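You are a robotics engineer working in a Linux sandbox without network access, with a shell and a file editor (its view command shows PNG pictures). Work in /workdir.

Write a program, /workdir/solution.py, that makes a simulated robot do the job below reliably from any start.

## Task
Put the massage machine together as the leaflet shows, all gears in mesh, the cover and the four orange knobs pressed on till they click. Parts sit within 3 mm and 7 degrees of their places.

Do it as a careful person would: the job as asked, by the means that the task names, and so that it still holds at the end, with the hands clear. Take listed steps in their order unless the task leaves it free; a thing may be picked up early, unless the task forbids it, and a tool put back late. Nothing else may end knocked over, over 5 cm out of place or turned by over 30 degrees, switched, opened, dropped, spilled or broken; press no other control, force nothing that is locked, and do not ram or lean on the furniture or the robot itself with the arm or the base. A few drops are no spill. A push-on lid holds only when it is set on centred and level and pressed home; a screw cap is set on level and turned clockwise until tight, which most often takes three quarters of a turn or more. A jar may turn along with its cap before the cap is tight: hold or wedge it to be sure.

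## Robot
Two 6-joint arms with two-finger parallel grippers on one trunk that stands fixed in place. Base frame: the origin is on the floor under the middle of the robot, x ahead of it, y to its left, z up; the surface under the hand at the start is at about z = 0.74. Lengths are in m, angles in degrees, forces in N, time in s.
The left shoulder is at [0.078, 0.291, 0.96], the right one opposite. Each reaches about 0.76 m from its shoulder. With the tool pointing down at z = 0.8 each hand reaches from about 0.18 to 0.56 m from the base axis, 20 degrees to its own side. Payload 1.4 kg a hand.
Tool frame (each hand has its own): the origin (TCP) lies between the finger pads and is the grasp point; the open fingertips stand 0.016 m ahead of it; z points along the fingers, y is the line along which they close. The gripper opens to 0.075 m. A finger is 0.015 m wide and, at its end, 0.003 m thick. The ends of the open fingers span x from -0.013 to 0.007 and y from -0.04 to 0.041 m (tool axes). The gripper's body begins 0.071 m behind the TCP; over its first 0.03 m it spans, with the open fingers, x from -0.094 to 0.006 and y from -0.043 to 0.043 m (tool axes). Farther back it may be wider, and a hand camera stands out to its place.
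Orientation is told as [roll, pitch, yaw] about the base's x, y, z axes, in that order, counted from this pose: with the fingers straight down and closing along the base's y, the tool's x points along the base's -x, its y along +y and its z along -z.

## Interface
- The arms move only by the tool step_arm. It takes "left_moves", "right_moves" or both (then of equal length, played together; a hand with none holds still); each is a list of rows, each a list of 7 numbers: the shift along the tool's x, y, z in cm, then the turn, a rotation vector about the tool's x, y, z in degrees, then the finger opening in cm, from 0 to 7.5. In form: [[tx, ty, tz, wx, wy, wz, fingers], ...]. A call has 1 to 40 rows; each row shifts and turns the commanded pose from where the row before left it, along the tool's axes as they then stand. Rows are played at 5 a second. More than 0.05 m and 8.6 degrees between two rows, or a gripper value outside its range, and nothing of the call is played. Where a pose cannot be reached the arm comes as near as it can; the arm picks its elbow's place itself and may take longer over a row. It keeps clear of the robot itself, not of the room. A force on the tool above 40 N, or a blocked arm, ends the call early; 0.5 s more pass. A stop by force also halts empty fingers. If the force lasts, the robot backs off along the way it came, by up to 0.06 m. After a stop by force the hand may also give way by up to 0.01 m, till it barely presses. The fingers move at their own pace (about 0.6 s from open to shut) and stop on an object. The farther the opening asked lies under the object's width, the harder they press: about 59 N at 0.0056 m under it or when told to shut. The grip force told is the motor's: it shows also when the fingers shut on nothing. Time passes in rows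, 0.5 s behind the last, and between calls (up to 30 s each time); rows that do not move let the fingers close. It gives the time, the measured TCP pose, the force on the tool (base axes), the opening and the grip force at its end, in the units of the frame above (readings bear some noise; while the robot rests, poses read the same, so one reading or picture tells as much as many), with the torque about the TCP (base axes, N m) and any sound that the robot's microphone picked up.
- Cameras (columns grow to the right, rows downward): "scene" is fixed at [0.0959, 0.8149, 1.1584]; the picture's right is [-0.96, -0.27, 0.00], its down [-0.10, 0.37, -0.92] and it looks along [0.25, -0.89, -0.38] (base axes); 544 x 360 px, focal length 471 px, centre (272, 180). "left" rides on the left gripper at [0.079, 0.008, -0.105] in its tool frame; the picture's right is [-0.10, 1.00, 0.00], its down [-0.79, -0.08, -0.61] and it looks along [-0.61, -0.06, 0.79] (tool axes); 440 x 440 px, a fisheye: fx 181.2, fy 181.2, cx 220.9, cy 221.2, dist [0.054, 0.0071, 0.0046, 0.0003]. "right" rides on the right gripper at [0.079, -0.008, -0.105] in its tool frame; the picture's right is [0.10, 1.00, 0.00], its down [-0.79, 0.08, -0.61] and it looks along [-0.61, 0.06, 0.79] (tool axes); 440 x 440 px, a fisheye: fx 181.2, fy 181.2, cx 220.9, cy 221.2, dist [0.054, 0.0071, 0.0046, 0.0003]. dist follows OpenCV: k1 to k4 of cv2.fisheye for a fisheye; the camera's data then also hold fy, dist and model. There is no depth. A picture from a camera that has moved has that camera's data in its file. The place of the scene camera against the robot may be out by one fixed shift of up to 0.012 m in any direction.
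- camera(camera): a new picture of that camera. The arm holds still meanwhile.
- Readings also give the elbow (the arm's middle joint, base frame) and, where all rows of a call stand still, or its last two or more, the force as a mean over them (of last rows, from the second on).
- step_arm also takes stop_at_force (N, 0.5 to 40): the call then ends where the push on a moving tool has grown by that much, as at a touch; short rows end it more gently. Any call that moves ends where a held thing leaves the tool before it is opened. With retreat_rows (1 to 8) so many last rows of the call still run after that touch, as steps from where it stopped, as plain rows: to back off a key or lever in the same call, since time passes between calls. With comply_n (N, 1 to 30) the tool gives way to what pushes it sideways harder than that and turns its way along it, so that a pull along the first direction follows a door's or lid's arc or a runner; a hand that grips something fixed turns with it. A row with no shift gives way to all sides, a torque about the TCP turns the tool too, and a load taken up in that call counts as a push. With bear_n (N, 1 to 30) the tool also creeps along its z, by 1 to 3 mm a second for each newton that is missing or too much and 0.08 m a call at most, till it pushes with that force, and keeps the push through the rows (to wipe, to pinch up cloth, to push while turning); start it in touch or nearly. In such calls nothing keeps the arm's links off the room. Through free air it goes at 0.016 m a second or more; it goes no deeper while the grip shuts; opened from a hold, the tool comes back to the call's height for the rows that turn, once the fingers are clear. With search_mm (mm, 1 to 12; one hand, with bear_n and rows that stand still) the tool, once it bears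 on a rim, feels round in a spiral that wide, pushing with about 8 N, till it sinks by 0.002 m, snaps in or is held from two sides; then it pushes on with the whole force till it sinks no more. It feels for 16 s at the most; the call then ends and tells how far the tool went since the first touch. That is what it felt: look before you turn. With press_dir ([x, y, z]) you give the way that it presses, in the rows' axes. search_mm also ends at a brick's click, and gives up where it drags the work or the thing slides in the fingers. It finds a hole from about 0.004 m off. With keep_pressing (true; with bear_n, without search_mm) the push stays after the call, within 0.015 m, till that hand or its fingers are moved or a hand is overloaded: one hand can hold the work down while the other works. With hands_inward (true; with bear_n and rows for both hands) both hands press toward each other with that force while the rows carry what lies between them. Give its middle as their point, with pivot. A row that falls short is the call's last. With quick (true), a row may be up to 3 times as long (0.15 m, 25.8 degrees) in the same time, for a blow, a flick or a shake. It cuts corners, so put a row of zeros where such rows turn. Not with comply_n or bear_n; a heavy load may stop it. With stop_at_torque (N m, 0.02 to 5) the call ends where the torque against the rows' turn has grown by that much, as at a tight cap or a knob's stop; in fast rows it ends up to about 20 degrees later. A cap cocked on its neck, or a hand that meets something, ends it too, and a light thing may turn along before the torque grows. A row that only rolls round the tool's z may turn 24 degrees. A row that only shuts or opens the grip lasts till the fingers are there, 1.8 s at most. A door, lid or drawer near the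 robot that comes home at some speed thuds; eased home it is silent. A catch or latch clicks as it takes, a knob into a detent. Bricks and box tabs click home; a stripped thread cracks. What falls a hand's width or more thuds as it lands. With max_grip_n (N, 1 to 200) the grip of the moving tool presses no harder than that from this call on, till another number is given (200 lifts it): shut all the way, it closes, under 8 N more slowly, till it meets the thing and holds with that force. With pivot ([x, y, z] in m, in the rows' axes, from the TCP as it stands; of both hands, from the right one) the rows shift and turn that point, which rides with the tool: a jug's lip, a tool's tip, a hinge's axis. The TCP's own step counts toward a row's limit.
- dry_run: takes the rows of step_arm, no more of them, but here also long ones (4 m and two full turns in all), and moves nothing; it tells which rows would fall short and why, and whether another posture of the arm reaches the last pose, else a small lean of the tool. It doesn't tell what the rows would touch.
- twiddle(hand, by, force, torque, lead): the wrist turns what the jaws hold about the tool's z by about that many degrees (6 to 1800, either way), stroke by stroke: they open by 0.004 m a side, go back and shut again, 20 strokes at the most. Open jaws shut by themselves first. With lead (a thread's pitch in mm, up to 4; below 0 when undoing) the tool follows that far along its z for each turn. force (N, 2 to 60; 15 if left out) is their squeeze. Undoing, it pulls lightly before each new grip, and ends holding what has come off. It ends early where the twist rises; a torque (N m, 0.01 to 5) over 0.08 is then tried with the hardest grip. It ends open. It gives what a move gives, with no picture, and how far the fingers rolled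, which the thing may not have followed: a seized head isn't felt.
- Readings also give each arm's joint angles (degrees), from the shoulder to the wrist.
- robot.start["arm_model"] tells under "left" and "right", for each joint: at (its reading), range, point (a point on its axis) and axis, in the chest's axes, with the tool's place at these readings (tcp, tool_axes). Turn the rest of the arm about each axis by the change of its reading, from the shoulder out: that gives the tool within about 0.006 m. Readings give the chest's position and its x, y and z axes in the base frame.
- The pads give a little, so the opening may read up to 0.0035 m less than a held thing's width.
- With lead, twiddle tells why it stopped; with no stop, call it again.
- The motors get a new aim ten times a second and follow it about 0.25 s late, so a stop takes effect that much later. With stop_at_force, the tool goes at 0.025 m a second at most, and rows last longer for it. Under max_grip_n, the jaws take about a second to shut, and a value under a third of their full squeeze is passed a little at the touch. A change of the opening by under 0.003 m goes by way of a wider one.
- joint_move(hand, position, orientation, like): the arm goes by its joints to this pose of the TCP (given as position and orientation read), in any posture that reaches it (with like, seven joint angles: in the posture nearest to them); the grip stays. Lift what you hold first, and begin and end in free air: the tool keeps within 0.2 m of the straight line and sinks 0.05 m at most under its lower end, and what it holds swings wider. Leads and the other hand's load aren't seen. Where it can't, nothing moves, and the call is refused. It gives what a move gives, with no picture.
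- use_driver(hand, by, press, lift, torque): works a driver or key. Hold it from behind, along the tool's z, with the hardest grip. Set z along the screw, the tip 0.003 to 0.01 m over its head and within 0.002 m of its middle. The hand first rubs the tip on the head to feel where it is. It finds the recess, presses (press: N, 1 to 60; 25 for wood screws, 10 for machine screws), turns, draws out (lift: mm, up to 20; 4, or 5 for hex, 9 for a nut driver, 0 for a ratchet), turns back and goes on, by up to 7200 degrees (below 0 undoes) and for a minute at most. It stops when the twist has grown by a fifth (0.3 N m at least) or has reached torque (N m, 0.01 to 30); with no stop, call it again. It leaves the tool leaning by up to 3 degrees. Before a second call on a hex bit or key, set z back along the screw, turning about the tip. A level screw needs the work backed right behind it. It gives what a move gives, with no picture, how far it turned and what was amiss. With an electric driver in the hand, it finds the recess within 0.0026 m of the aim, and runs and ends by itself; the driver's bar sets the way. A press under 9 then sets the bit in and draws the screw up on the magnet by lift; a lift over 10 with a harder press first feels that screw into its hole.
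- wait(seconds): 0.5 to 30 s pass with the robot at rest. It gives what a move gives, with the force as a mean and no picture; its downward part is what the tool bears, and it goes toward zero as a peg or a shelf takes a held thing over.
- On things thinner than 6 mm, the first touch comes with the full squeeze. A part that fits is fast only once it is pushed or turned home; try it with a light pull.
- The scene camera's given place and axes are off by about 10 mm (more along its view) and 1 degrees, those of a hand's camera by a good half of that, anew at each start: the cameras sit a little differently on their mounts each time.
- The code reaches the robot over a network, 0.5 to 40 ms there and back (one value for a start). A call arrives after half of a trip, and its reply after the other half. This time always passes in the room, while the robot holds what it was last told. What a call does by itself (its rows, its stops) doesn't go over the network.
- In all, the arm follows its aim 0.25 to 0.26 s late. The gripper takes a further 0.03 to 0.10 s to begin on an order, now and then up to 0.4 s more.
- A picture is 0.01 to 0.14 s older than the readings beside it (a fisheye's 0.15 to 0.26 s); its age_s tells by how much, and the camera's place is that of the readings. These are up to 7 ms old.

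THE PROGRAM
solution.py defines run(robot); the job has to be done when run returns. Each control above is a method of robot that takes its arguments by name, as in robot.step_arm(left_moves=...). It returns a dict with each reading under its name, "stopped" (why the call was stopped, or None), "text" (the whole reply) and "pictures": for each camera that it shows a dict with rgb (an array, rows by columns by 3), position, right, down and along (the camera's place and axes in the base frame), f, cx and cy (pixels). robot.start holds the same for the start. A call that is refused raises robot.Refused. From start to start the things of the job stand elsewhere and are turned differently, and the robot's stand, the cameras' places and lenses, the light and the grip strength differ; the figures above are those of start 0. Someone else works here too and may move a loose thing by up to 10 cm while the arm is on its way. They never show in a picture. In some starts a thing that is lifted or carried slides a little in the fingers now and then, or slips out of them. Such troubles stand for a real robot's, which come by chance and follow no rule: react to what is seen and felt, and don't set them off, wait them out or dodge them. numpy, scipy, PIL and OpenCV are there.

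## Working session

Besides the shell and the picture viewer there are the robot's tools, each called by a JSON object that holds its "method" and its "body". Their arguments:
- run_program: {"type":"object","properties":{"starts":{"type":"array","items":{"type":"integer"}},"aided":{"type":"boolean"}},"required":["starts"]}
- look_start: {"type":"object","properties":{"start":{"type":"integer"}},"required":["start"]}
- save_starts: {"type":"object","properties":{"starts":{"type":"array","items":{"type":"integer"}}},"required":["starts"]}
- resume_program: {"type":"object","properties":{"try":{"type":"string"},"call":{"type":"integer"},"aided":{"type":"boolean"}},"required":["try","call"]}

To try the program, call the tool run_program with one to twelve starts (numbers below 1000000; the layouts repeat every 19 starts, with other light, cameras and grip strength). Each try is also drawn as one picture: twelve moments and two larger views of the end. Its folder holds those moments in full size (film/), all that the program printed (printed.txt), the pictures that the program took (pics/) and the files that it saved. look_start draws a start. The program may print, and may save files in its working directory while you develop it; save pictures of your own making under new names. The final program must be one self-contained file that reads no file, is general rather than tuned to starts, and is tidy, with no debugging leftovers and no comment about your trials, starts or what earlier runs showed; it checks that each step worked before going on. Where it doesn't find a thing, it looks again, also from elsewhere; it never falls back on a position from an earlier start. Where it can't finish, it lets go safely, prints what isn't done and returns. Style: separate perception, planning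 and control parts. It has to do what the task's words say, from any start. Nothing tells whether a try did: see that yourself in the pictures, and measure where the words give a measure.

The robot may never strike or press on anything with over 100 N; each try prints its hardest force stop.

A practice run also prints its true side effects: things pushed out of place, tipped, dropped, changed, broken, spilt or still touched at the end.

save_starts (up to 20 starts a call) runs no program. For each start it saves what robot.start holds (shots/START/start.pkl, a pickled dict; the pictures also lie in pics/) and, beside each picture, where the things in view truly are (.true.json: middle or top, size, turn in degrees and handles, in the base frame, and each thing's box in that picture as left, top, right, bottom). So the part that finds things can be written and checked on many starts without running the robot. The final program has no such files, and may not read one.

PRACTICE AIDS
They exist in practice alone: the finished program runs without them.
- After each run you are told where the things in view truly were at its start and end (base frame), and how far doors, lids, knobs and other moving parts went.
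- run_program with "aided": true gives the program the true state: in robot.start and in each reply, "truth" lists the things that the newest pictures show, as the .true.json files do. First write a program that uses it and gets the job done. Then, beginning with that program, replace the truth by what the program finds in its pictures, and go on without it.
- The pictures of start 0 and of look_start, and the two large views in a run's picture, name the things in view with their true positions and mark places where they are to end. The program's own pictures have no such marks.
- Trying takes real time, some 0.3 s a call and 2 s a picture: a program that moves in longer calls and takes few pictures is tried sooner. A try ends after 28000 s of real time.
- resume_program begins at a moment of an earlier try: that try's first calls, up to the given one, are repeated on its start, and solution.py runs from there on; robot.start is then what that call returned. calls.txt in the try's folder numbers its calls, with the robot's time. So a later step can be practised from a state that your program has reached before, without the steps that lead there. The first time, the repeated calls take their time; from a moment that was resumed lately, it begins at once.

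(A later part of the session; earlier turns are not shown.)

```bash
cd /workdir; ls; ls src dev runs; wc -l src/*.py
```

```text
build.sh
dev
pics
runs
shots
solution.py
src
start0
tmp
dev:
base.py
cam.py
e1.py
e2.py
e3.py
e4.py
e5.py
e6.py
harness.py
lib.py
parts.py
plot.py
plot2.py
surv.py
trk.py
view.py
x1.py
x2.py
x3.py
x4.py

runs:
002_start3
003_start0
004_start3
005_start3
006_start4
007_start1
008_start1
009_start3
010_start0
010_start1
010_start2
010_start3
010_start4
010_start5
010_start6
010_start7
010_start8
010_start9
011_start10
011_start11
011_start12
011_start13
011_start14
011_start15
011_start16
011_start17
011_start18
012_start1
012_start10
013_start0
013_start1
013_start2
013_start3

src:
00_head.py
10_geometry.py
20_edges.py
25_solids.py
30_shapes.py
35_finding.py
40_calibration.py
45_scene.py
50_planning.py
60_control.py
    8 src/00_head.py
  148 src/10_geometry.py
  203 src/20_edges.py
  114 src/25_solids.py
   65 src/30_shapes.py
  180 src/35_finding.py
  105 src/40_calibration.py
  127 src/45_scene.py
  246 src/50_planning.py
  138 src/60_control.py
 1334 total
```

```bash
cd /workdir; cat src/00_head.py src/10_geometry.py src/20_edges.py
```

```text
"""Assembles the massage machine with two arms and their hand cameras."""
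import copy
import functools
import itertools

import cv2
import numpy as np
from scipy.spatial.transform import Rotation
# ----------------------------------------------------------------------------
# Geometry and kinematics (lengths in mm, angles in radians, poses as 4 x 4)
# ----------------------------------------------------------------------------
DEG = np.pi / 180
SIDE = {"left": 1, "right": -1}
DOWN = np.diag([-1.0, 1.0, -1.0])
TABLE = 740.0
WRIST_TO_TCP = np.array([44.0, 0.0, 166.3])
JOINT_LOW = np.radians([-140, -88, -65, -178, -88, -118])
JOINT_HIGH = np.radians([140, 118, 85, -2, 88, 118])


def rot_x(a):
    c, s = np.cos(a), np.sin(a)
    return np.array([[1, 0, 0], [0, c, -s], [0, s, c]])


def rot_y(a):
    c, s = np.cos(a), np.sin(a)
    return np.array([[c, 0, s], [0, 1, 0], [-s, 0, c]])


def rot_z(a):
    c, s = np.cos(a), np.sin(a)
    return np.array([[c, -s, 0], [s, c, 0], [0, 0, 1]])


def pose(rot=None, at=(0, 0, 0)):
    m = np.eye(4)
    if rot is not None:
        m[:3, :3] = rot
    m[:3, 3] = at
    return m


def shift(x=0.0, y=0.0, z=0.0):
    return pose(at=(x, y, z))


def flat(x, y, yaw=0.0, z=TABLE):
    return pose(rot_z(yaw), (x, y, z))


def inv(m):
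    return pose(m[:3, :3].T, -m[:3, :3].T @ m[:3, 3])


def apply(m, points):
    return np.asarray(points, float) @ m[:3, :3].T + m[:3, 3]


def nudge(d):
    """Pose from a shift and a rotation vector."""
    return pose(cv2.Rodrigues(np.array(d[3:], float))[0], d[:3])


def change(a, b):
    """Shift and rotation vector that lead from pose a to pose b, in a's axes."""
    m = inv(a) @ b
    sine = np.array([m[2, 1] - m[1, 2], m[0, 2] - m[2, 0], m[1, 0] - m[0, 1]]) / 2
    size = np.linalg.norm(sine)
    angle = np.arctan2(size, (np.trace(m) - 2) / 2)
    turn = sine * angle / max(size, 1e-15) if angle < 3 else Rotation.from_matrix(m[:3, :3]).as_rotvec()
    return np.concatenate([m[:3, 3], turn])


def between(a, b, u):
    return a @ nudge(change(a, b) * u)


def doubt_at(frame, spread):
    """Covariance of a pose whose doubt is given along and about the axes of a frame fixed to it."""
    r, carry = frame[:3, :3], np.zeros((6, 6))
    carry[:3, :3] = carry[3:, 3:] = r
    carry[:3, 3:] = np.cross(frame[:3, 3], r.T).T
    return carry @ np.diag(np.square(spread)) @ carry.T


def tilt_of(m):
    return np.arccos(np.clip(m[2, 2], -1, 1))


def yaw_of(m):
    return np.arctan2(m[1, 0], m[0, 0])


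def wrap(a, period=2 * np.pi):
    return (a + period / 2) % period - period / 2


def unit(v):
    return v / np.linalg.norm(v, axis=-1, keepdims=True)


def tool_pose(at, yaw=0.0, lean=0.0):
    """Fingers down; with lean they point outward, about the line along which they close."""
    return pose(rot_z(yaw) @ rot_y(-lean) @ DOWN, at)


def shoulder_of(hand):
    return np.array([60.0, 300 * SIDE[hand], 960])


def links(hand, q):
    """Frames of the six joints and of the tool."""
    steps = (pose(rot_z(q[0]), shoulder_of(hand)), pose(rot_y(q[1]), (20, 0, 0)),
             pose(rot_y(q[2]), (0, 0, 264)), pose(rot_y(q[3]), (245, 0, 60)),
             pose(rot_x(q[4]), (0, 0, -74)), pose(rot_z(q[5])), pose(DOWN, DOWN @ WRIST_TO_TCP))
    return list(itertools.accumulate(steps, np.matmul))


def forward(hand, q):
    return links(hand, q)[-1]


def inverse(hand, tool):
    """Joint angles for a tool pose, or None where the arm is too short."""
    w = apply(tool, -WRIST_TO_TCP) - shoulder_of(hand)
    azimuth = np.arctan2(w[1], w[0])
    m = rot_z(-azimuth) @ tool[:3, :3] @ DOWN
    pitch = np.arctan2(m[0, 2], m[2, 2])
    out, up = np.hypot(w[0], w[1]) - 20 + 74 * np.sin(pitch), w[2] + 74 * np.cos(pitch)
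    upper, fore = 264.0, np.hypot(245, 60)
    c = (out ** 2 + up ** 2 - upper ** 2 - fore ** 2) / (2 * upper * fore)
    if abs(c) > 1:
        return None
    bend = np.arccos(c)
    shoulder = np.arctan2(out, up) - np.arctan2(fore * np.sin(bend), upper + fore * c)
    elbow = bend - np.pi / 2 + np.arctan2(60, 245)
    return np.array([azimuth, shoulder, elbow, pitch - shoulder - elbow,
                     -np.arcsin(np.clip(m[1, 2], -1, 1)), np.arctan2(m[1, 0], m[1, 1])])


def joint_room(q):
    """Angle left to the nearest end of a joint's range."""
    return -1.0 if q is None else min((q - JOINT_LOW).min(), (JOINT_HIGH - q).min())


def gravity_torques(frames):
    """Rough torque of the arm's own weight at each joint, in N m."""
    at = [f[:3, 3] for f in frames]
    masses = ((1.0, (at[1] + at[2]) / 2, 1), (1.0, (at[2] + at[3]) / 2, 2), (0.4, at[3], 3),
              (0.4, at[4], 4), (0.7, apply(frames[5], (0, 0, -70)), 5))
    torques = np.zeros(6)
    for j, column in enumerate((2, 1, 1, 1, 0, 2)):
        arm = sum(m * (p - at[j]) for m, p, k in masses if k >= j) * 9.81e-3
        torques[j] = frames[j][1, column] * arm[0] - frames[j][0, column] * arm[1]
    return torques
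# ----------------------------------------------------------------------------
# Perception: pictures, and fitting the edges of a shape to them
# ----------------------------------------------------------------------------
STEP, RIDGE, VALLEY, LIGHT, DARK, COOL, WARM, RED, NONE = range(9)  # how an edge looks, going inward
WIDE = ((8, 4), (5, 2), (3, 1), (2, 0.6))  # search range and tolerance of each pass, in pixels
NARROW = WIDE[1:]
WIDEST = ((12, 6),) + WIDE


class Picture:
    """A fisheye picture with its lens; `pose` is where the camera is believed to be."""

    def __init__(self, data, gains=(1, 1, 1)):
        u, _, v = np.linalg.svd(np.c_[data["right"], data["down"], data["along"]])
        self.told = pose(u @ v, np.array(data["position"]) * 1000)
        self.pose = self.told
        self.focal, self.dist = data["f"], np.array(data["dist"])
        self.centre = np.array([data["cx"], data["cy"]])
        self.rgb = cv2.GaussianBlur(np.asarray(data["rgb"], np.float32), (0, 0), 0.5) * np.float32(gains)
        rows, cols = np.indices(self.rgb.shape[:2])
        self.size = len(rows)
        self.inside = np.hypot(cols - (self.size - 1) / 2, rows - (self.size - 1) / 2) < self.size / 2 - 5
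        self.usable = self.inside.copy()

    def _stretch(self, angle):
        return np.polyval(np.r_[self.dist[::-1], 1], angle ** 2)

    def project(self, points):
        """Pixels of points given in the camera's axes."""
        r = np.hypot(points[..., 0], points[..., 1]) + 1e-12
        angle = np.arctan2(r, points[..., 2])
        return points[..., :2] * (self.focal * angle * self._stretch(angle) / r)[..., None] + self.centre

    def pixels(self, points):
        return self.project(apply(inv(self.pose), points))

    def rays(self, pixels):
        m = (np.asarray(pixels, float) - self.centre) / self.focal
        d = np.linalg.norm(m, axis=-1, keepdims=True) + 1e-12
        angle = d
        for _ in range(10):
            angle = d / self._stretch(angle)
        return np.concatenate([m * np.sin(angle) / d, np.cos(angle)], -1) @ self.pose[:3, :3].T

    def on_level(self, pixels, z):
        """Where the rays of these pixels meet a height."""
        rays = self.rays(pixels)
        return self.pose[:3, 3] + rays * (z - self.pose[2, 3]) / rays[..., 2:]

    def sample(self, pixels):
        p = np.asarray(pixels, np.float32)
        grid = p.reshape(-1, p.shape[-2], 2)
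        out = cv2.remap(self.rgb, grid, None, cv2.INTER_CUBIC, borderMode=cv2.BORDER_REPLICATE)
        return out.reshape(p.shape[:-1] + (3,))

    def shows(self, pixels):
        p = np.clip(np.rint(pixels), 0, self.size - 1).astype(int)
        return self.usable[p[..., 1], p[..., 0]]

    def steepness(self, points):
        """1 for points straight under the camera, 0 for those level with it."""
        return unit(self.pose[:3, 3] - points)[..., 2]

    def hide(self, outlines, grow=2):
        """Rules out what lies behind these polygons, given in the camera's axes."""
        mask = np.zeros(self.usable.shape, np.uint8)
        for corners in outlines:
            dense = np.linspace(corners, np.roll(corners, -1, 0), 5, endpoint=False, axis=1).reshape(-1, 3)
            cv2.fillPoly(mask, [np.rint(self.project(dense) * 16).astype(np.int32)], 1, shift=4)
        disc = cv2.getStructuringElement(cv2.MORPH_ELLIPSE, (2 * grow + 1,) * 2)
        self.usable = self.usable & (cv2.dilate(mask, disc) == 0)

    def without(self, clouds):
        """The same picture with the convex hulls of these clouds of points in the base frame ruled out."""
        outlines = []
        for cloud in clouds:
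            cloud = apply(inv(self.pose), cloud)
            outlines.append(cloud[cv2.convexHull(self.project(cloud).astype(np.float32), returnPoints=False)[:, 0]])
        other = copy.copy(self)
        other.hide(outlines)
        return other

    def table_gains(self):
        """Gains of the three colours that make the table grey."""
        points = np.stack(np.meshgrid(np.arange(250, 600, 10), np.arange(-250, 400, 10), TABLE), -1)[:, :, 0]
        pixels = self.pixels(points)
        colour = np.median(self.sample(pixels)[self.shows(pixels)], 0) + 1
        return colour.mean() / colour


def edge_candidates(picture, pixels, normals, kinds, reach, count):
    """Offsets and weights of the strongest matching edges across each point."""
    offsets = np.arange(-reach - 2.5, reach + 2.51, 0.5)
    across = pixels[:, None] + offsets[None, :, None] * normals[:, None]
    along = (normals[:, ::-1] * (1, -1))[:, None]
    colour = sum(picture.sample(across + t * along) for t in (-1.2, 0, 1.2)) / 3
    grey = colour.mean(-1)
    d = colour[:, 6:-4] - colour[:, 4:-6]
    ridge = 0.6 * (grey[:, 5:-5] - (grey[:, 1:-9] + grey[:, 9:-1]) / 2)
    light, cool = d.mean(-1), 2.5 * (d[..., 2] - d[..., 0])
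    looks = [np.sqrt((d ** 2).mean(-1)), ridge, -ridge, light, -light, cool, -cool, 0.8 * (d[..., 0] - d[..., 1])]
    row = np.arange(len(kinds))
    strength = np.stack(looks)[kinds, row]
    middle = strength[:, 1:-1]
    peaks = np.zeros_like(strength)
    peaks[:, 1:-1] = np.where((middle > strength[:, :-2]) & (middle >= strength[:, 2:]), middle, 0)
    peaks *= picture.shows(across[:, 5:-5]) / (grey[:, 5:-5] + 25)
    best = np.argsort(-peaks, 1)[:, :count]
    weights = np.clip((peaks[row[:, None], best] - 0.012) / 0.06, 0, 1)
    best = np.clip(best, 1, strength.shape[1] - 2)
    a, b, c = (strength[row[:, None], best + k] for k in (-1, 0, 1))
    return offsets[5 + best] + 0.5 * np.clip(0.5 * (a - c) / np.minimum(a - 2 * b + c, -1e-6), -0.5, 0.5), weights


class Fit:
    """A shape's pose in a camera's axes, the share of its edges found, and what they tell about the pose."""

    def __init__(self, seen):
        self.seen, self.score, self.count = seen, 0.0, 0
        self.info, self.pull = np.zeros((6, 6)), np.zeros(6)
        self.kinds, self.found = np.zeros(0, int), np.zeros(0)

    def share(self, *kinds, least=30):
        """The score of some kinds of edge alone; it is low where few of them are in view."""
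        found = self.found[np.isin(self.kinds, kinds)] if kinds else self.found
        return found.sum() / max(len(found), least)


def fit_edges(picture, seen, shape, spread, passes=WIDE, prior=None):
    """Moves a shape till its edges lie on the picture's; `spread` is the doubt about the prior pose."""
    prior = seen if prior is None else prior
    spread = np.asarray(spread, float)
    stiffness = np.diag(spread ** -2.0) if spread.ndim == 1 else np.linalg.inv(spread)
    fit = Fit(seen)
    for reach, tolerance in passes:
        points, tangents, kinds = shape(inv(fit.seen)[:3, 3])
        pixels = picture.project(apply(fit.seen, points))
        keep = picture.shows(pixels)
        if keep.sum() < 10:
            return Fit(seen)
        points, tangents, kinds, pixels = points[keep], tangents[keep], kinds[keep], pixels[keep]
        normals = unit(picture.project(apply(fit.seen, points + 0.1 * tangents)) - pixels)[:, ::-1] * (1, -1)
        offsets, weights = edge_candidates(picture, pixels, normals, kinds, reach, 3 if reach < 6 else 5)

        def across(moved):
            return ((picture.project(apply(fit.seen, moved)) - pixels) * normals).sum(-1)

        slope = (across(points + 0.01 * np.eye(3)[:, None]) / 0.01).T
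        jacobian = np.c_[slope, np.cross(points, slope)]
        for _ in range(4):
            errors = offsets - across(points)[:, None]
            likely = weights * np.exp(-0.5 * (errors / tolerance) ** 2)
            total = likely.sum(1) + 1e-9
            weighted = jacobian.T * (total / (total + 0.3)) / (2 * tolerance) ** 2
            fit.info, pull = weighted @ jacobian, weighted @ ((likely * errors).sum(1) / total)
            step = np.linalg.solve(fit.info + stiffness, pull - stiffness @ change(prior, fit.seen))
            fit.seen, fit.pull = fit.seen @ nudge(step), pull - fit.info @ step
        fit.kinds, fit.found = kinds, likely.max(1)
        fit.score, fit.count = fit.found.mean(), len(points)
    return fit


def best_fit(picture, guesses, shape, spread, passes=WIDE, prior=None):
    return max((fit_edges(picture, g, shape, spread, passes, prior) for g in guesses), key=lambda f: f.score)


def line(a, b, count, kind):
    a, b = np.array(a, float), np.array(b, float)
    points = a + (np.arange(count)[:, None] + 0.5) / count * (b - a)
    return points, np.tile(unit(b - a), (count, 1)), np.full(count, kind)


def arc(centre, radius, z, count, kind, start=0, end=360):
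    a = np.radians(start + (end - start) * (np.arange(count) + 0.5) / count)
    points = np.c_[centre[0] + radius * np.cos(a), centre[1] + radius * np.sin(a), np.full(count, z)]
    return points, np.c_[-np.sin(a), np.cos(a), np.zeros(count)], np.full(count, kind)


def join(curves):
    return tuple(np.concatenate(part) for part in zip(*curves))


def only(curve, keep):
    return tuple(part[keep] for part in curve)


def rounded(a, b, radius, z, kind, gap=5.0):
    """Rectangle with half sides a and b and round corners."""
    curves = []
    for turn, (u, v) in enumerate(((a, b), (b, a), (a, b), (b, a))):
        side = [line((u, radius - v, z), (u, v - radius, z), max(2, int(2 * (v - radius) / gap)), kind)]
        if radius:
            side.append(arc((u - radius, v - radius), radius, z, 5, kind, 0, 90))
        points, tangents, kinds = join(side)
        r = rot_z(turn * np.pi / 2).T
        curves.append((points @ r, tangents @ r, kinds))
    return join(curves)


def facing(curve, eye):
    """How far the upright wall under each point of an outline is turned to the eye."""
    view = unit(eye - curve[0])
    return curve[1][:, 1] * view[:, 0] - curve[1][:, 0] * view[:, 1]
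```

```bash
cd /workdir; cat src/25_solids.py src/30_shapes.py src/35_finding.py
```

```text
# ----------------------------------------------------------------------------
# Perception: solids made of upright prisms, and which of their edges show
# ----------------------------------------------------------------------------
def circle(radius, centre=(0, 0), count=32):
    return arc(centre, radius, 0, count, STEP)[0][:, :2]


def oblong(a, b, radius=0.0, pieces=(8, 8)):
    """Outline of a rectangle with half sides a and b and round corners."""
    outline = []
    for turn, (u, v) in enumerate(((a, b), (b, a), (a, b), (b, a))):
        side = np.linspace((u, radius - v), (u, v - radius), pieces[turn % 2], endpoint=False)
        if radius:
            angles = np.linspace(0, np.pi / 2, 4 if radius > 3 else 1, endpoint=False)
            side = np.vstack([side, (u - radius, v - radius) + radius * np.c_[np.cos(angles), np.sin(angles)]])
        outline.append(side @ rot_z(turn * np.pi / 2)[:2, :2].T)
    return np.vstack(outline)


def cog(teeth, root, tip, foot, crest):
    """Outline of a gear with a tooth on the x axis; foot and crest are the tooth's half widths."""
    flank = np.linspace((np.sqrt(root ** 2 - foot ** 2), -foot), (tip, -crest), 3)
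    tooth = np.vstack([flank, flank[::-1] * (1, -1)])
    return np.vstack([tooth @ rot_z(2 * np.pi * k / teeth)[:2, :2].T for k in range(teeth)])


class Prism:
    """`look` is how its outline looks against other things, `crease` how it looks against its own solid."""

    def __init__(self, outline, low, high, look=STEP, crease=STEP, sides=True):
        self.outline, self.low, self.high = outline, low, high
        self.look, self.crease, self.sides = look, crease, sides

    def at(self, z, outline=None):
        outline = self.outline if outline is None else outline
        return np.c_[outline, np.full(len(outline), z)]

    def edges(self, eye):
        """Points, tangents, whether each is turned to the eye, and whether it is part of the prism's outline."""
        ahead = np.roll(self.outline, -1, 0)
        middles, tangents = (self.outline + ahead) / 2, self.at(0, unit(ahead - self.outline))
        turned = facing((self.at(self.low, middles), tangents), eye)
        flips = np.sign(np.roll(turned, 1)) - np.sign(turned)
        always = np.ones(len(middles), bool)
        rows = [(self.at(self.high, middles), tangents, always, turned < 0.05),
                (self.at(self.low, middles), tangents, turned > 0.08, always)]
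        if self.sides:
            upright = np.outer(np.where(flips > 0, 1, -1), (0, 0, 1))
            steep = np.hypot(*eye[:2]) > 0.15 * eye[2]
            rows += [(self.at(self.low + u * (self.high - self.low)), upright, (flips != 0) & steep, always)
                     for u in (0.2, 0.4, 0.6, 0.8)]
        return join(rows)


class Solid:
    """A part's shape. Called with the eye's place, it gives the edges that show from there."""

    CELL = 0.25

    def __init__(self, *prisms, marks=()):
        self.prisms, self.marks = prisms, marks
        self.height = max(p.high for p in prisms)
        self.radius = max(np.linalg.norm(p.outline, axis=1).max() for p in prisms)
        self.half = int(self.radius / self.CELL) + 3
        self.relief = np.full((2 * self.half + 1,) * 2, -1.0, np.float32)
        for p in sorted(prisms, key=lambda p: p.high):
            corners = np.rint((p.outline / self.CELL + self.half) * 16).astype(np.int32)
            cv2.fillPoly(self.relief, [corners], float(p.high), shift=4)
        self.relief = cv2.erode(self.relief, np.ones((3, 3)))

    def _blocked(self, points, towards, steps):
        path = points[:, None] + steps[:, None] * towards[:, None]
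        cells = np.clip(np.rint(path[..., :2] / self.CELL).astype(int) + self.half, 0, 2 * self.half)
        return ((self.relief[cells[..., 1], cells[..., 0]] > path[..., 2]) & (path[..., 2] > 0)).any(1)

    def all_edges(self, eye):
        rows, steps = [], np.geomspace(0.8, 1.6 * self.height, 24)
        for prism in self.prisms:
            points, tangents, turned, outer = prism.edges(eye)
            view = unit(eye - points)
            outward = unit(np.cross(tangents, view) + 1e-9)
            free = outer & ~self._blocked(points + 0.6 * outward, -view, steps)
            kinds = np.where(free, prism.look, prism.crease)
            rows.append((points, tangents, kinds, turned & (kinds != NONE)))
        rows += [(*mark, np.ones(len(mark[0]), bool)) for mark in self.marks]
        points, tangents, kinds, shown = join(rows)
        shown[shown] = ~self._blocked(points[shown], unit(eye - points[shown]), steps)
        return points, tangents, kinds, shown

    def __call__(self, eye):
        *curve, shown = self.all_edges(eye)
        return only(curve, shown)

    def hulls(self):
        return [np.vstack([p.at(p.low), p.at(p.high)]) for p in self.prisms]


class Ball(Solid):
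    """A ball with a flat foot."""

    def __init__(self, radius, centre, look):
        levels = centre + radius * np.array([0.45, 0.75, 0.92, 1.0])
        super().__init__(*[Prism(circle(radius * u, count=16), 0, z) for u, z in zip((1, 0.89, 0.66, 0.39), levels)])
        self.centre, self.look = np.array([0, 0, centre]), look

    def all_edges(self, eye):
        distance = np.linalg.norm(eye - self.centre)
        view = unit(eye - self.centre)
        u = unit(np.cross((0.6, 0.8, 0), view))
        axes = np.array([u, np.cross(view, u), view])
        points, tangents, kinds = arc((0, 0), self.radius * np.sqrt(1 - (self.radius / distance) ** 2),
                                      self.radius ** 2 / distance, 60, self.look)
        points = points @ axes + self.centre
        return points, tangents @ axes, kinds, points[:, 2] > 0.3
# ----------------------------------------------------------------------------
# Perception: the shapes of the fingers and of the machine's parts
# ----------------------------------------------------------------------------
FINGER = np.array([(5.5, 0, 16), (5.5, 2.85, 16), (4.7, 7.1, -6.3), (6.4, 14.3, -29.3), (6.9, 23.2, -52.3),
                   (6.9, 26, -62), (-20, 26, -62), (-60, 2.5, -62), (-51.8, 2.46, -35.3),
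                   (-22.7, 0.33, -3.3), (-5.9, 0, 16)])
MOTOR_RING = (-15.1, 27.8)
POSTS = (-60.15, -15.05, 15.05, 60.15)


def nominal_mount(hand):
    along = unit(np.array([-0.61, -0.0612 * SIDE[hand], 0.79]))
    right = np.array([-0.1 * SIDE[hand], 0.995, 0])
    right = unit(right - along * (right @ along))
    return pose(np.c_[right, np.cross(along, right), along], (79, 8 * SIDE[hand], -105.2))


def gripper_outlines(opening):
    """Polygons in the tool's axes that cover the gripper in its own camera's picture."""
    outlines = [np.array([(7, -44, -60), (7, 44, -60), (-12, 50, -110), (-12, 34, -200),
                          (-12, -34, -200), (-12, -50, -110)], float)]
    for s in (1, -1):
        finger = (FINGER + (0, opening / 2, 0)) * (1, s, 1)
        outlines += [finger, np.vstack([finger[:6], (6.9, s * (opening / 2 + 1), -62)])]
    return outlines


def fingers_shape(opening):
    edges = (((5.5, 3.15, 14), (4.7, 7.1, -6.3), 7), ((4.7, 7.6, -8.3), (6.4, 14.3, -29.3), 8),
             ((6.4, 14.3, -29.3), (6.9, 23.2, -52.3), 10), ((5.5, 0.5, 16), (5.5, 1.1, 16), 3),
             ((-4.9, 0, 16), (3.5, 0, 16), 3), ((-22.7, 0.33, -3.3), (-6.9, 0, 15), 8),
             ((-51.8, 2.46, -35.3), (-22.7, 0.33, -3.3), 10))
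    points, tangents, kinds = join([line(a, b, n, LIGHT) for a, b, n in edges])
    points = points + (0, opening / 2, 0)
    both = join([(points, tangents, kinds), (points * (1, -1, 1), tangents * (-1, 1, -1), kinds)])
    return lambda eye: both


def seen_over_rim(points, eye):
    at_rim = points + (50 - points[:, 2:]) / (eye[2] - points[:, 2:]) * (eye - points)
    return (np.abs(at_rim[:, 0]) < 105) & (np.abs(at_rim[:, 1]) < 70)


def housing_shape():
    outer, inner = rounded(109.2, 74.45, 14.4, 50, COOL), rounded(106.7, 71.95, 11.9, 50, DARK)
    foot = rounded(107.6, 72.85, 14.4, 0.4, COOL, 6.5)
    fittings = [arc(MOTOR_RING, 17.95, 18.05, 36, RIDGE), line((-39.7, -27.8, 8.3), (-37.95, 11.9, 8.3), 12, VALLEY),
                line((39.6, -27.8, 8.3), (36, 17.9, 8.3), 14, VALLEY), line((34, 20.5, 8.3), (7.9, 29, 8.3), 10, VALLEY)]
    for s in (1, -1):
        fittings += [line((s * 27.9, -31.8, 18.2), (s * 27.9, -53.7, 18.2), 10, RIDGE),
                     line((s * 14, -29.8, 18.2), (s * 26, -29.8, 18.2), 6, RIDGE),
                     line((s * 14, -55.7, 18.2), (s * 26, -55.7, 18.2), 6, RIDGE)]
    fittings = join(fittings)

    def shape(eye):
        return join([only(outer, facing(outer, eye) < -0.02), inner, only(foot, facing(foot, eye) > 0.05),
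                     only(fittings, seen_over_rim(fittings[0], eye))])
    return shape


def moved_shape(shape, place):
    def moved(eye):
        points, tangents, kinds = shape(apply(inv(place), eye))
        return apply(place, points), tangents @ place[:3, :3].T, kinds
    return moved
# ----------------------------------------------------------------------------
# Perception: finding the loose parts and the leaflet
# ----------------------------------------------------------------------------
MAP_CELL = 2.0


class TopView:
    """A picture redrawn on a level grid of points, in logarithms of colour."""

    def __init__(self, picture, points):
        pixels, steepness = picture.pixels(points), picture.steepness(points)
        self.shown = (picture.shows(pixels) & (steepness > 0.4)).astype(np.float32)
        self.weight = cv2.blur(self.shown, (11, 11)) ** 2 * steepness ** 4
        self.colour = np.log(np.maximum(picture.sample(pixels), 0) + 8)
        self.grey = self.colour.mean(-1)

    def ring_mean(self, values, inner, outer, waves=0):
        """Mean of the values on a ring round each cell, or the size of a wave that runs round the ring."""
        steps = np.arange(-np.ceil(outer / MAP_CELL), np.ceil(outer / MAP_CELL) + 1) * MAP_CELL
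        offsets = steps + 1j * steps[:, None]
        ring = ((np.abs(offsets) >= inner) & (np.abs(offsets) <= outer)) * np.exp(1j * waves * np.angle(offsets))

        def total(image, kernel):
            return cv2.filter2D(image.astype(np.float32), -1, kernel, borderType=cv2.BORDER_CONSTANT)

        covered = np.maximum(total(self.shown, np.abs(ring)), 0.6 * np.abs(ring).sum())
        mean = total(values * self.shown, ring.real) / covered
        return np.hypot(mean, total(values * self.shown, ring.imag) / covered) if waves else mean


def by_colour(red, blue, width, inner, outer, gain=1):
    def spot(view):
        tint = view.colour[..., ::2] - view.colour[..., 1:2]
        alike = np.exp(-0.5 * ((tint - (red, blue)) ** 2).sum(-1) / width ** 2)
        return gain * (view.ring_mean(alike, 0, inner) - view.ring_mean(alike, outer, outer + 6))
    return spot


def by_darkness(view):
    blurred = cv2.GaussianBlur(view.grey, (0, 0), 1)
    darker = np.clip((cv2.dilate(blurred * view.shown, np.ones((41, 41))) - view.grey - 0.35) / 0.4, 0, 1)
    tint = np.abs(view.colour[..., 0] - view.colour[..., 2])
    return view.ring_mean(darker * (tint < 0.35), 12, 40) - view.ring_mean(darker, 48, 54)


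def by_teeth(view):
    fine = np.clip(view.grey - cv2.GaussianBlur(view.grey, (0, 0), 2), -0.12, 0.12)
    return 65 * view.ring_mean(fine, 27, 32, 24)


class Kind:
    """A sort of part. It looks the same after a turn by `period`; `spot` marks it in a top view at `level`.

    Its turn is sought in `turns` steps over `span`, and then in `copies` steps over the whole period.
    """

    def __init__(self, name, count, solid, period, level, spot, turns, span=None, copies=1):
        self.name, self.count, self.solid, self.period = name, count, solid, period * DEG
        self.level, self.spot = level, spot
        self.turns = np.arange(turns) * (span or period) * DEG / turns
        self.copies = np.arange(copies) * self.period / copies
        self.passes = WIDE if turns > 6 else NARROW

    def fit(self, picture, place, spread, turn_known=False):
        """Fits the shape near a place in the base frame."""
        prior = inv(picture.pose) @ place
        if turn_known:
            return fit_edges(picture, prior, self.solid, spread, NARROW)
        fit = best_fit(picture, [prior @ pose(rot_z(a)) for a in self.turns], self.solid, spread, self.passes)
        fit = best_fit(picture, [fit.seen @ pose(rot_z(a)) for a in self.copies], self.solid, spread, NARROW[1:])
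        turned = prior @ pose(rot_z(yaw_of(inv(prior) @ fit.seen)))
        return fit_edges(picture, fit.seen, self.solid, spread, NARROW[1:], turned)


BATTERY = Kind("battery", 1, Solid(Prism(oblong(26, 11, 0, (10, 22)), 0, 34, COOL)),
               180, 20, by_colour(-0.44, 0.5, 0.2, 28, 44, 2), 12)
MOTOR = Kind("motor", 1, Solid(Prism(circle(16, count=48), 0, 18.5),
                               Prism(cog(10, 10, 14.4, 2.1, 0.95), 19, 29, WARM, sides=False),
                               Prism(circle(7, count=24), 29, 39.7, WARM)),
             36, 27, by_colour(0.3, -1.1, 0.33, 8, 24), 3)
IDLER = Kind("idler", 2, Solid(Prism(cog(12, 12.6, 17, 2.1, 1.3), 0, 8, RED, sides=False),
                               Prism(circle(8.1, count=24), 8, 20, RED)),
             30, 10, by_colour(0.95, -0.13, 0.28, 11, 24), 3)
DRIVE = Kind("drive gear", 2, Solid(Prism(cog(24, 27.7, 32, 2.1, 1.4), 0, 8, LIGHT, LIGHT, sides=False),
                                    Prism(circle(11.1), 8, 32), Prism(oblong(6.1, 6.1, 0, (5, 5)), 32, 42)),
             90, 8, by_teeth, 3, span=15, copies=6)
COVER = Kind("cover", 1, Solid(Prism(oblong(110, 75, 14.3, (24, 36)), 6.3, 9.6),
                               Prism(oblong(10.5, 49.6, 1.6, (24, 6)), 9.6, 24.3),
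                               marks=[arc((s * 60.15, 0), 12.3, 9.6, 28, STEP) for s in (1, -1)]),
             180, 9, None, 1)
DISC = Kind("disc", 2, Solid(Prism(circle(43.1, count=80), 0, 6, DARK), Prism(circle(11.25), 6, 21.7, DARK),
                             *[Prism(circle(4, (s * 29, 0), 12), 6, 15, STEP, LIGHT) for s in (1, -1)]),
            180, 6, by_darkness, 1, copies=18)
KNOB = Kind("knob", 4, Ball(14.3, 12.5, RED), 360, 13, by_colour(0.5, -0.52, 0.17, 10, 22), 1)
KINDS = (BATTERY, MOTOR, IDLER, DRIVE, COVER, DISC, KNOB)
ON_TABLE = np.array([8, 8, 2, 0.008, 0.008, 0.3])


def upright(place):
    return flat(place[0, 3], place[1, 3], yaw_of(place), place[2, 3])


def find_parts(pictures, kind, low, high, count):
    """Places of parts of this kind on the table between two corners, the surest first."""
    if kind is COVER:
        for picture in pictures[::-1]:
            for guess in box_places(picture, TABLE + kind.level, 4):
                fit = fit_edges(picture, inv(picture.pose) @ flat(*guess), kind.solid, ON_TABLE, WIDEST)
                if fit.share(least=200) > 0.6:
                    return [upright(picture.pose @ fit.seen)]
        return []
    axes = [np.arange(a - kind.solid.radius - 15, b + kind.solid.radius + 15, MAP_CELL) for a, b in zip(low, high)]
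    points = np.stack(np.meshgrid(*axes, TABLE + kind.level), -1)[:, :, 0]
    views = [TopView(picture, points) for picture in pictures]
    marks = sum(view.weight * np.maximum(kind.spot(view), 0) for view in views)
    marks = cv2.GaussianBlur(marks / (sum(view.weight for view in views) + 0.1), (0, 0), 1)
    inside = ((points[..., :2] > low) & (points[..., :2] < high)).all(-1)
    peaks = np.argwhere((marks == cv2.dilate(marks, np.ones((13, 13)))) & (marks > 0.2) & inside)
    found = []
    for r, c in sorted(peaks, key=lambda cell: -marks[tuple(cell)])[:count + 3]:
        nearest = np.argsort([-view.weight[r, c] for view in views])[:2]
        fits = [(kind.fit(pictures[i], flat(*points[r, c, :2]), ON_TABLE), pictures[i]) for i in nearest]
        fit, picture = max(fits, key=lambda f: f[0].share(least=40))
        sureness = fit.share(least=40) * np.sqrt(marks[r, c])
        if sureness > 0.3 and fit.share(least=40) > 0.35:
            found.append((sureness, upright(picture.pose @ fit.seen)))
    return [place for _, place in sorted(found, key=lambda f: -f[0])[:count]]


def box_places(picture, z, count):
    """Places at which the picture shows a rectangle of the housing's size at this height."""
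    cell, found = 4.0, []
    grid = np.stack(np.meshgrid(*[np.arange(-130, 131) * cell] * 2), -1)
    for yaw in np.radians(np.arange(-90, 90, 6)):
        points = np.concatenate([grid @ rot_z(yaw)[:2, :2].T + (420, -60), np.full(grid.shape[:2] + (1,), z)], -1)
        pixels = picture.pixels(points)
        shown = cv2.erode(picture.shows(pixels).astype(np.uint8), np.ones((3, 3)))
        image = np.log(np.maximum(picture.sample(pixels), 0) + 15)
        dx, dy = (np.linalg.norm(cv2.Sobel(image, cv2.CV_32F, *d), axis=-1) for d in ((1, 0), (0, 1)))
        ends = cv2.dilate(cv2.blur(np.clip(dx - 2 * dy, 0, 0.6) * shown, (1, 29)), np.ones((1, 7)))
        sides = cv2.dilate(cv2.blur(np.clip(dy - 2 * dx, 0, 0.6) * shown, (47, 1)), np.ones((7, 1)))
        score = sum(np.sqrt(np.abs(np.roll(ends, s * 27, 1))) + np.sqrt(np.abs(np.roll(sides, s * 18, 0)))
                    for s in (1, -1))
        for r, c in np.argwhere((score == cv2.dilate(score, np.ones((15, 15)))) & (score > 0.8)):
            found.append((score[r, c], *points[r, c, :2], yaw))
    places = []
    for _, x, y, yaw in sorted(found, reverse=True):
        if len(places) < count and all(np.hypot(x - a, y - b) > 20 or abs(wrap(yaw - c, np.pi)) > 0.15
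                                       for a, b, c in places):
            places.append((x, y, yaw))
    return places


def leaflet_points(foot, across, up):
    """Points on the leaflet's sloping face."""
    across, up = np.broadcast_arrays(across, up)
    return apply(foot, np.stack([up * np.cos(60 * DEG), across, up * np.sin(60 * DEG)], -1))


def find_leaflet(pictures):
    """Pose of the middle of the leaflet's foot: there its print looks the same from all sides."""
    across = np.arange(-440, 441, 5.0)

    def agreement(x, yaw):
        points = leaflet_points(flat(x, 0, yaw), across, np.arange(15, 240, 5.0)[:, None])
        prints, shown = [], []
        for picture in pictures:
            pixels = picture.pixels(points)
            grey = np.log(np.maximum(picture.sample(pixels), 0).mean(-1) + 15)
            shown.append(picture.shows(pixels))
            detail = cv2.GaussianBlur(grey, (0, 0), 1) - cv2.GaussianBlur(grey, (0, 0), 4)
            prints.append(np.clip(detail, -0.15, 0.15) * shown[-1])
        shared = (np.sum(prints, 0) ** 2 - np.sum(np.square(prints), 0)) / np.maximum(np.sum(shown, 0), 3) ** 2
        windows = np.convolve(np.sqrt(np.maximum(shared.mean(0), 0)), np.ones(81), "same")
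        return windows.max(), x, yaw, across[windows.argmax()]

    best = max(agreement(x, yaw) for x in np.arange(480, 800, 20) for yaw in (-8 * DEG, 0, 8 * DEG))
    for step in (10, 5):
        best = max(agreement(best[1] + i * step, best[2] + j * step * 0.4 * DEG) for i in (-1, 0, 1) for j in (-1, 0, 1))
    return flat(best[1], 0, best[2]) @ shift(y=best[3])
```

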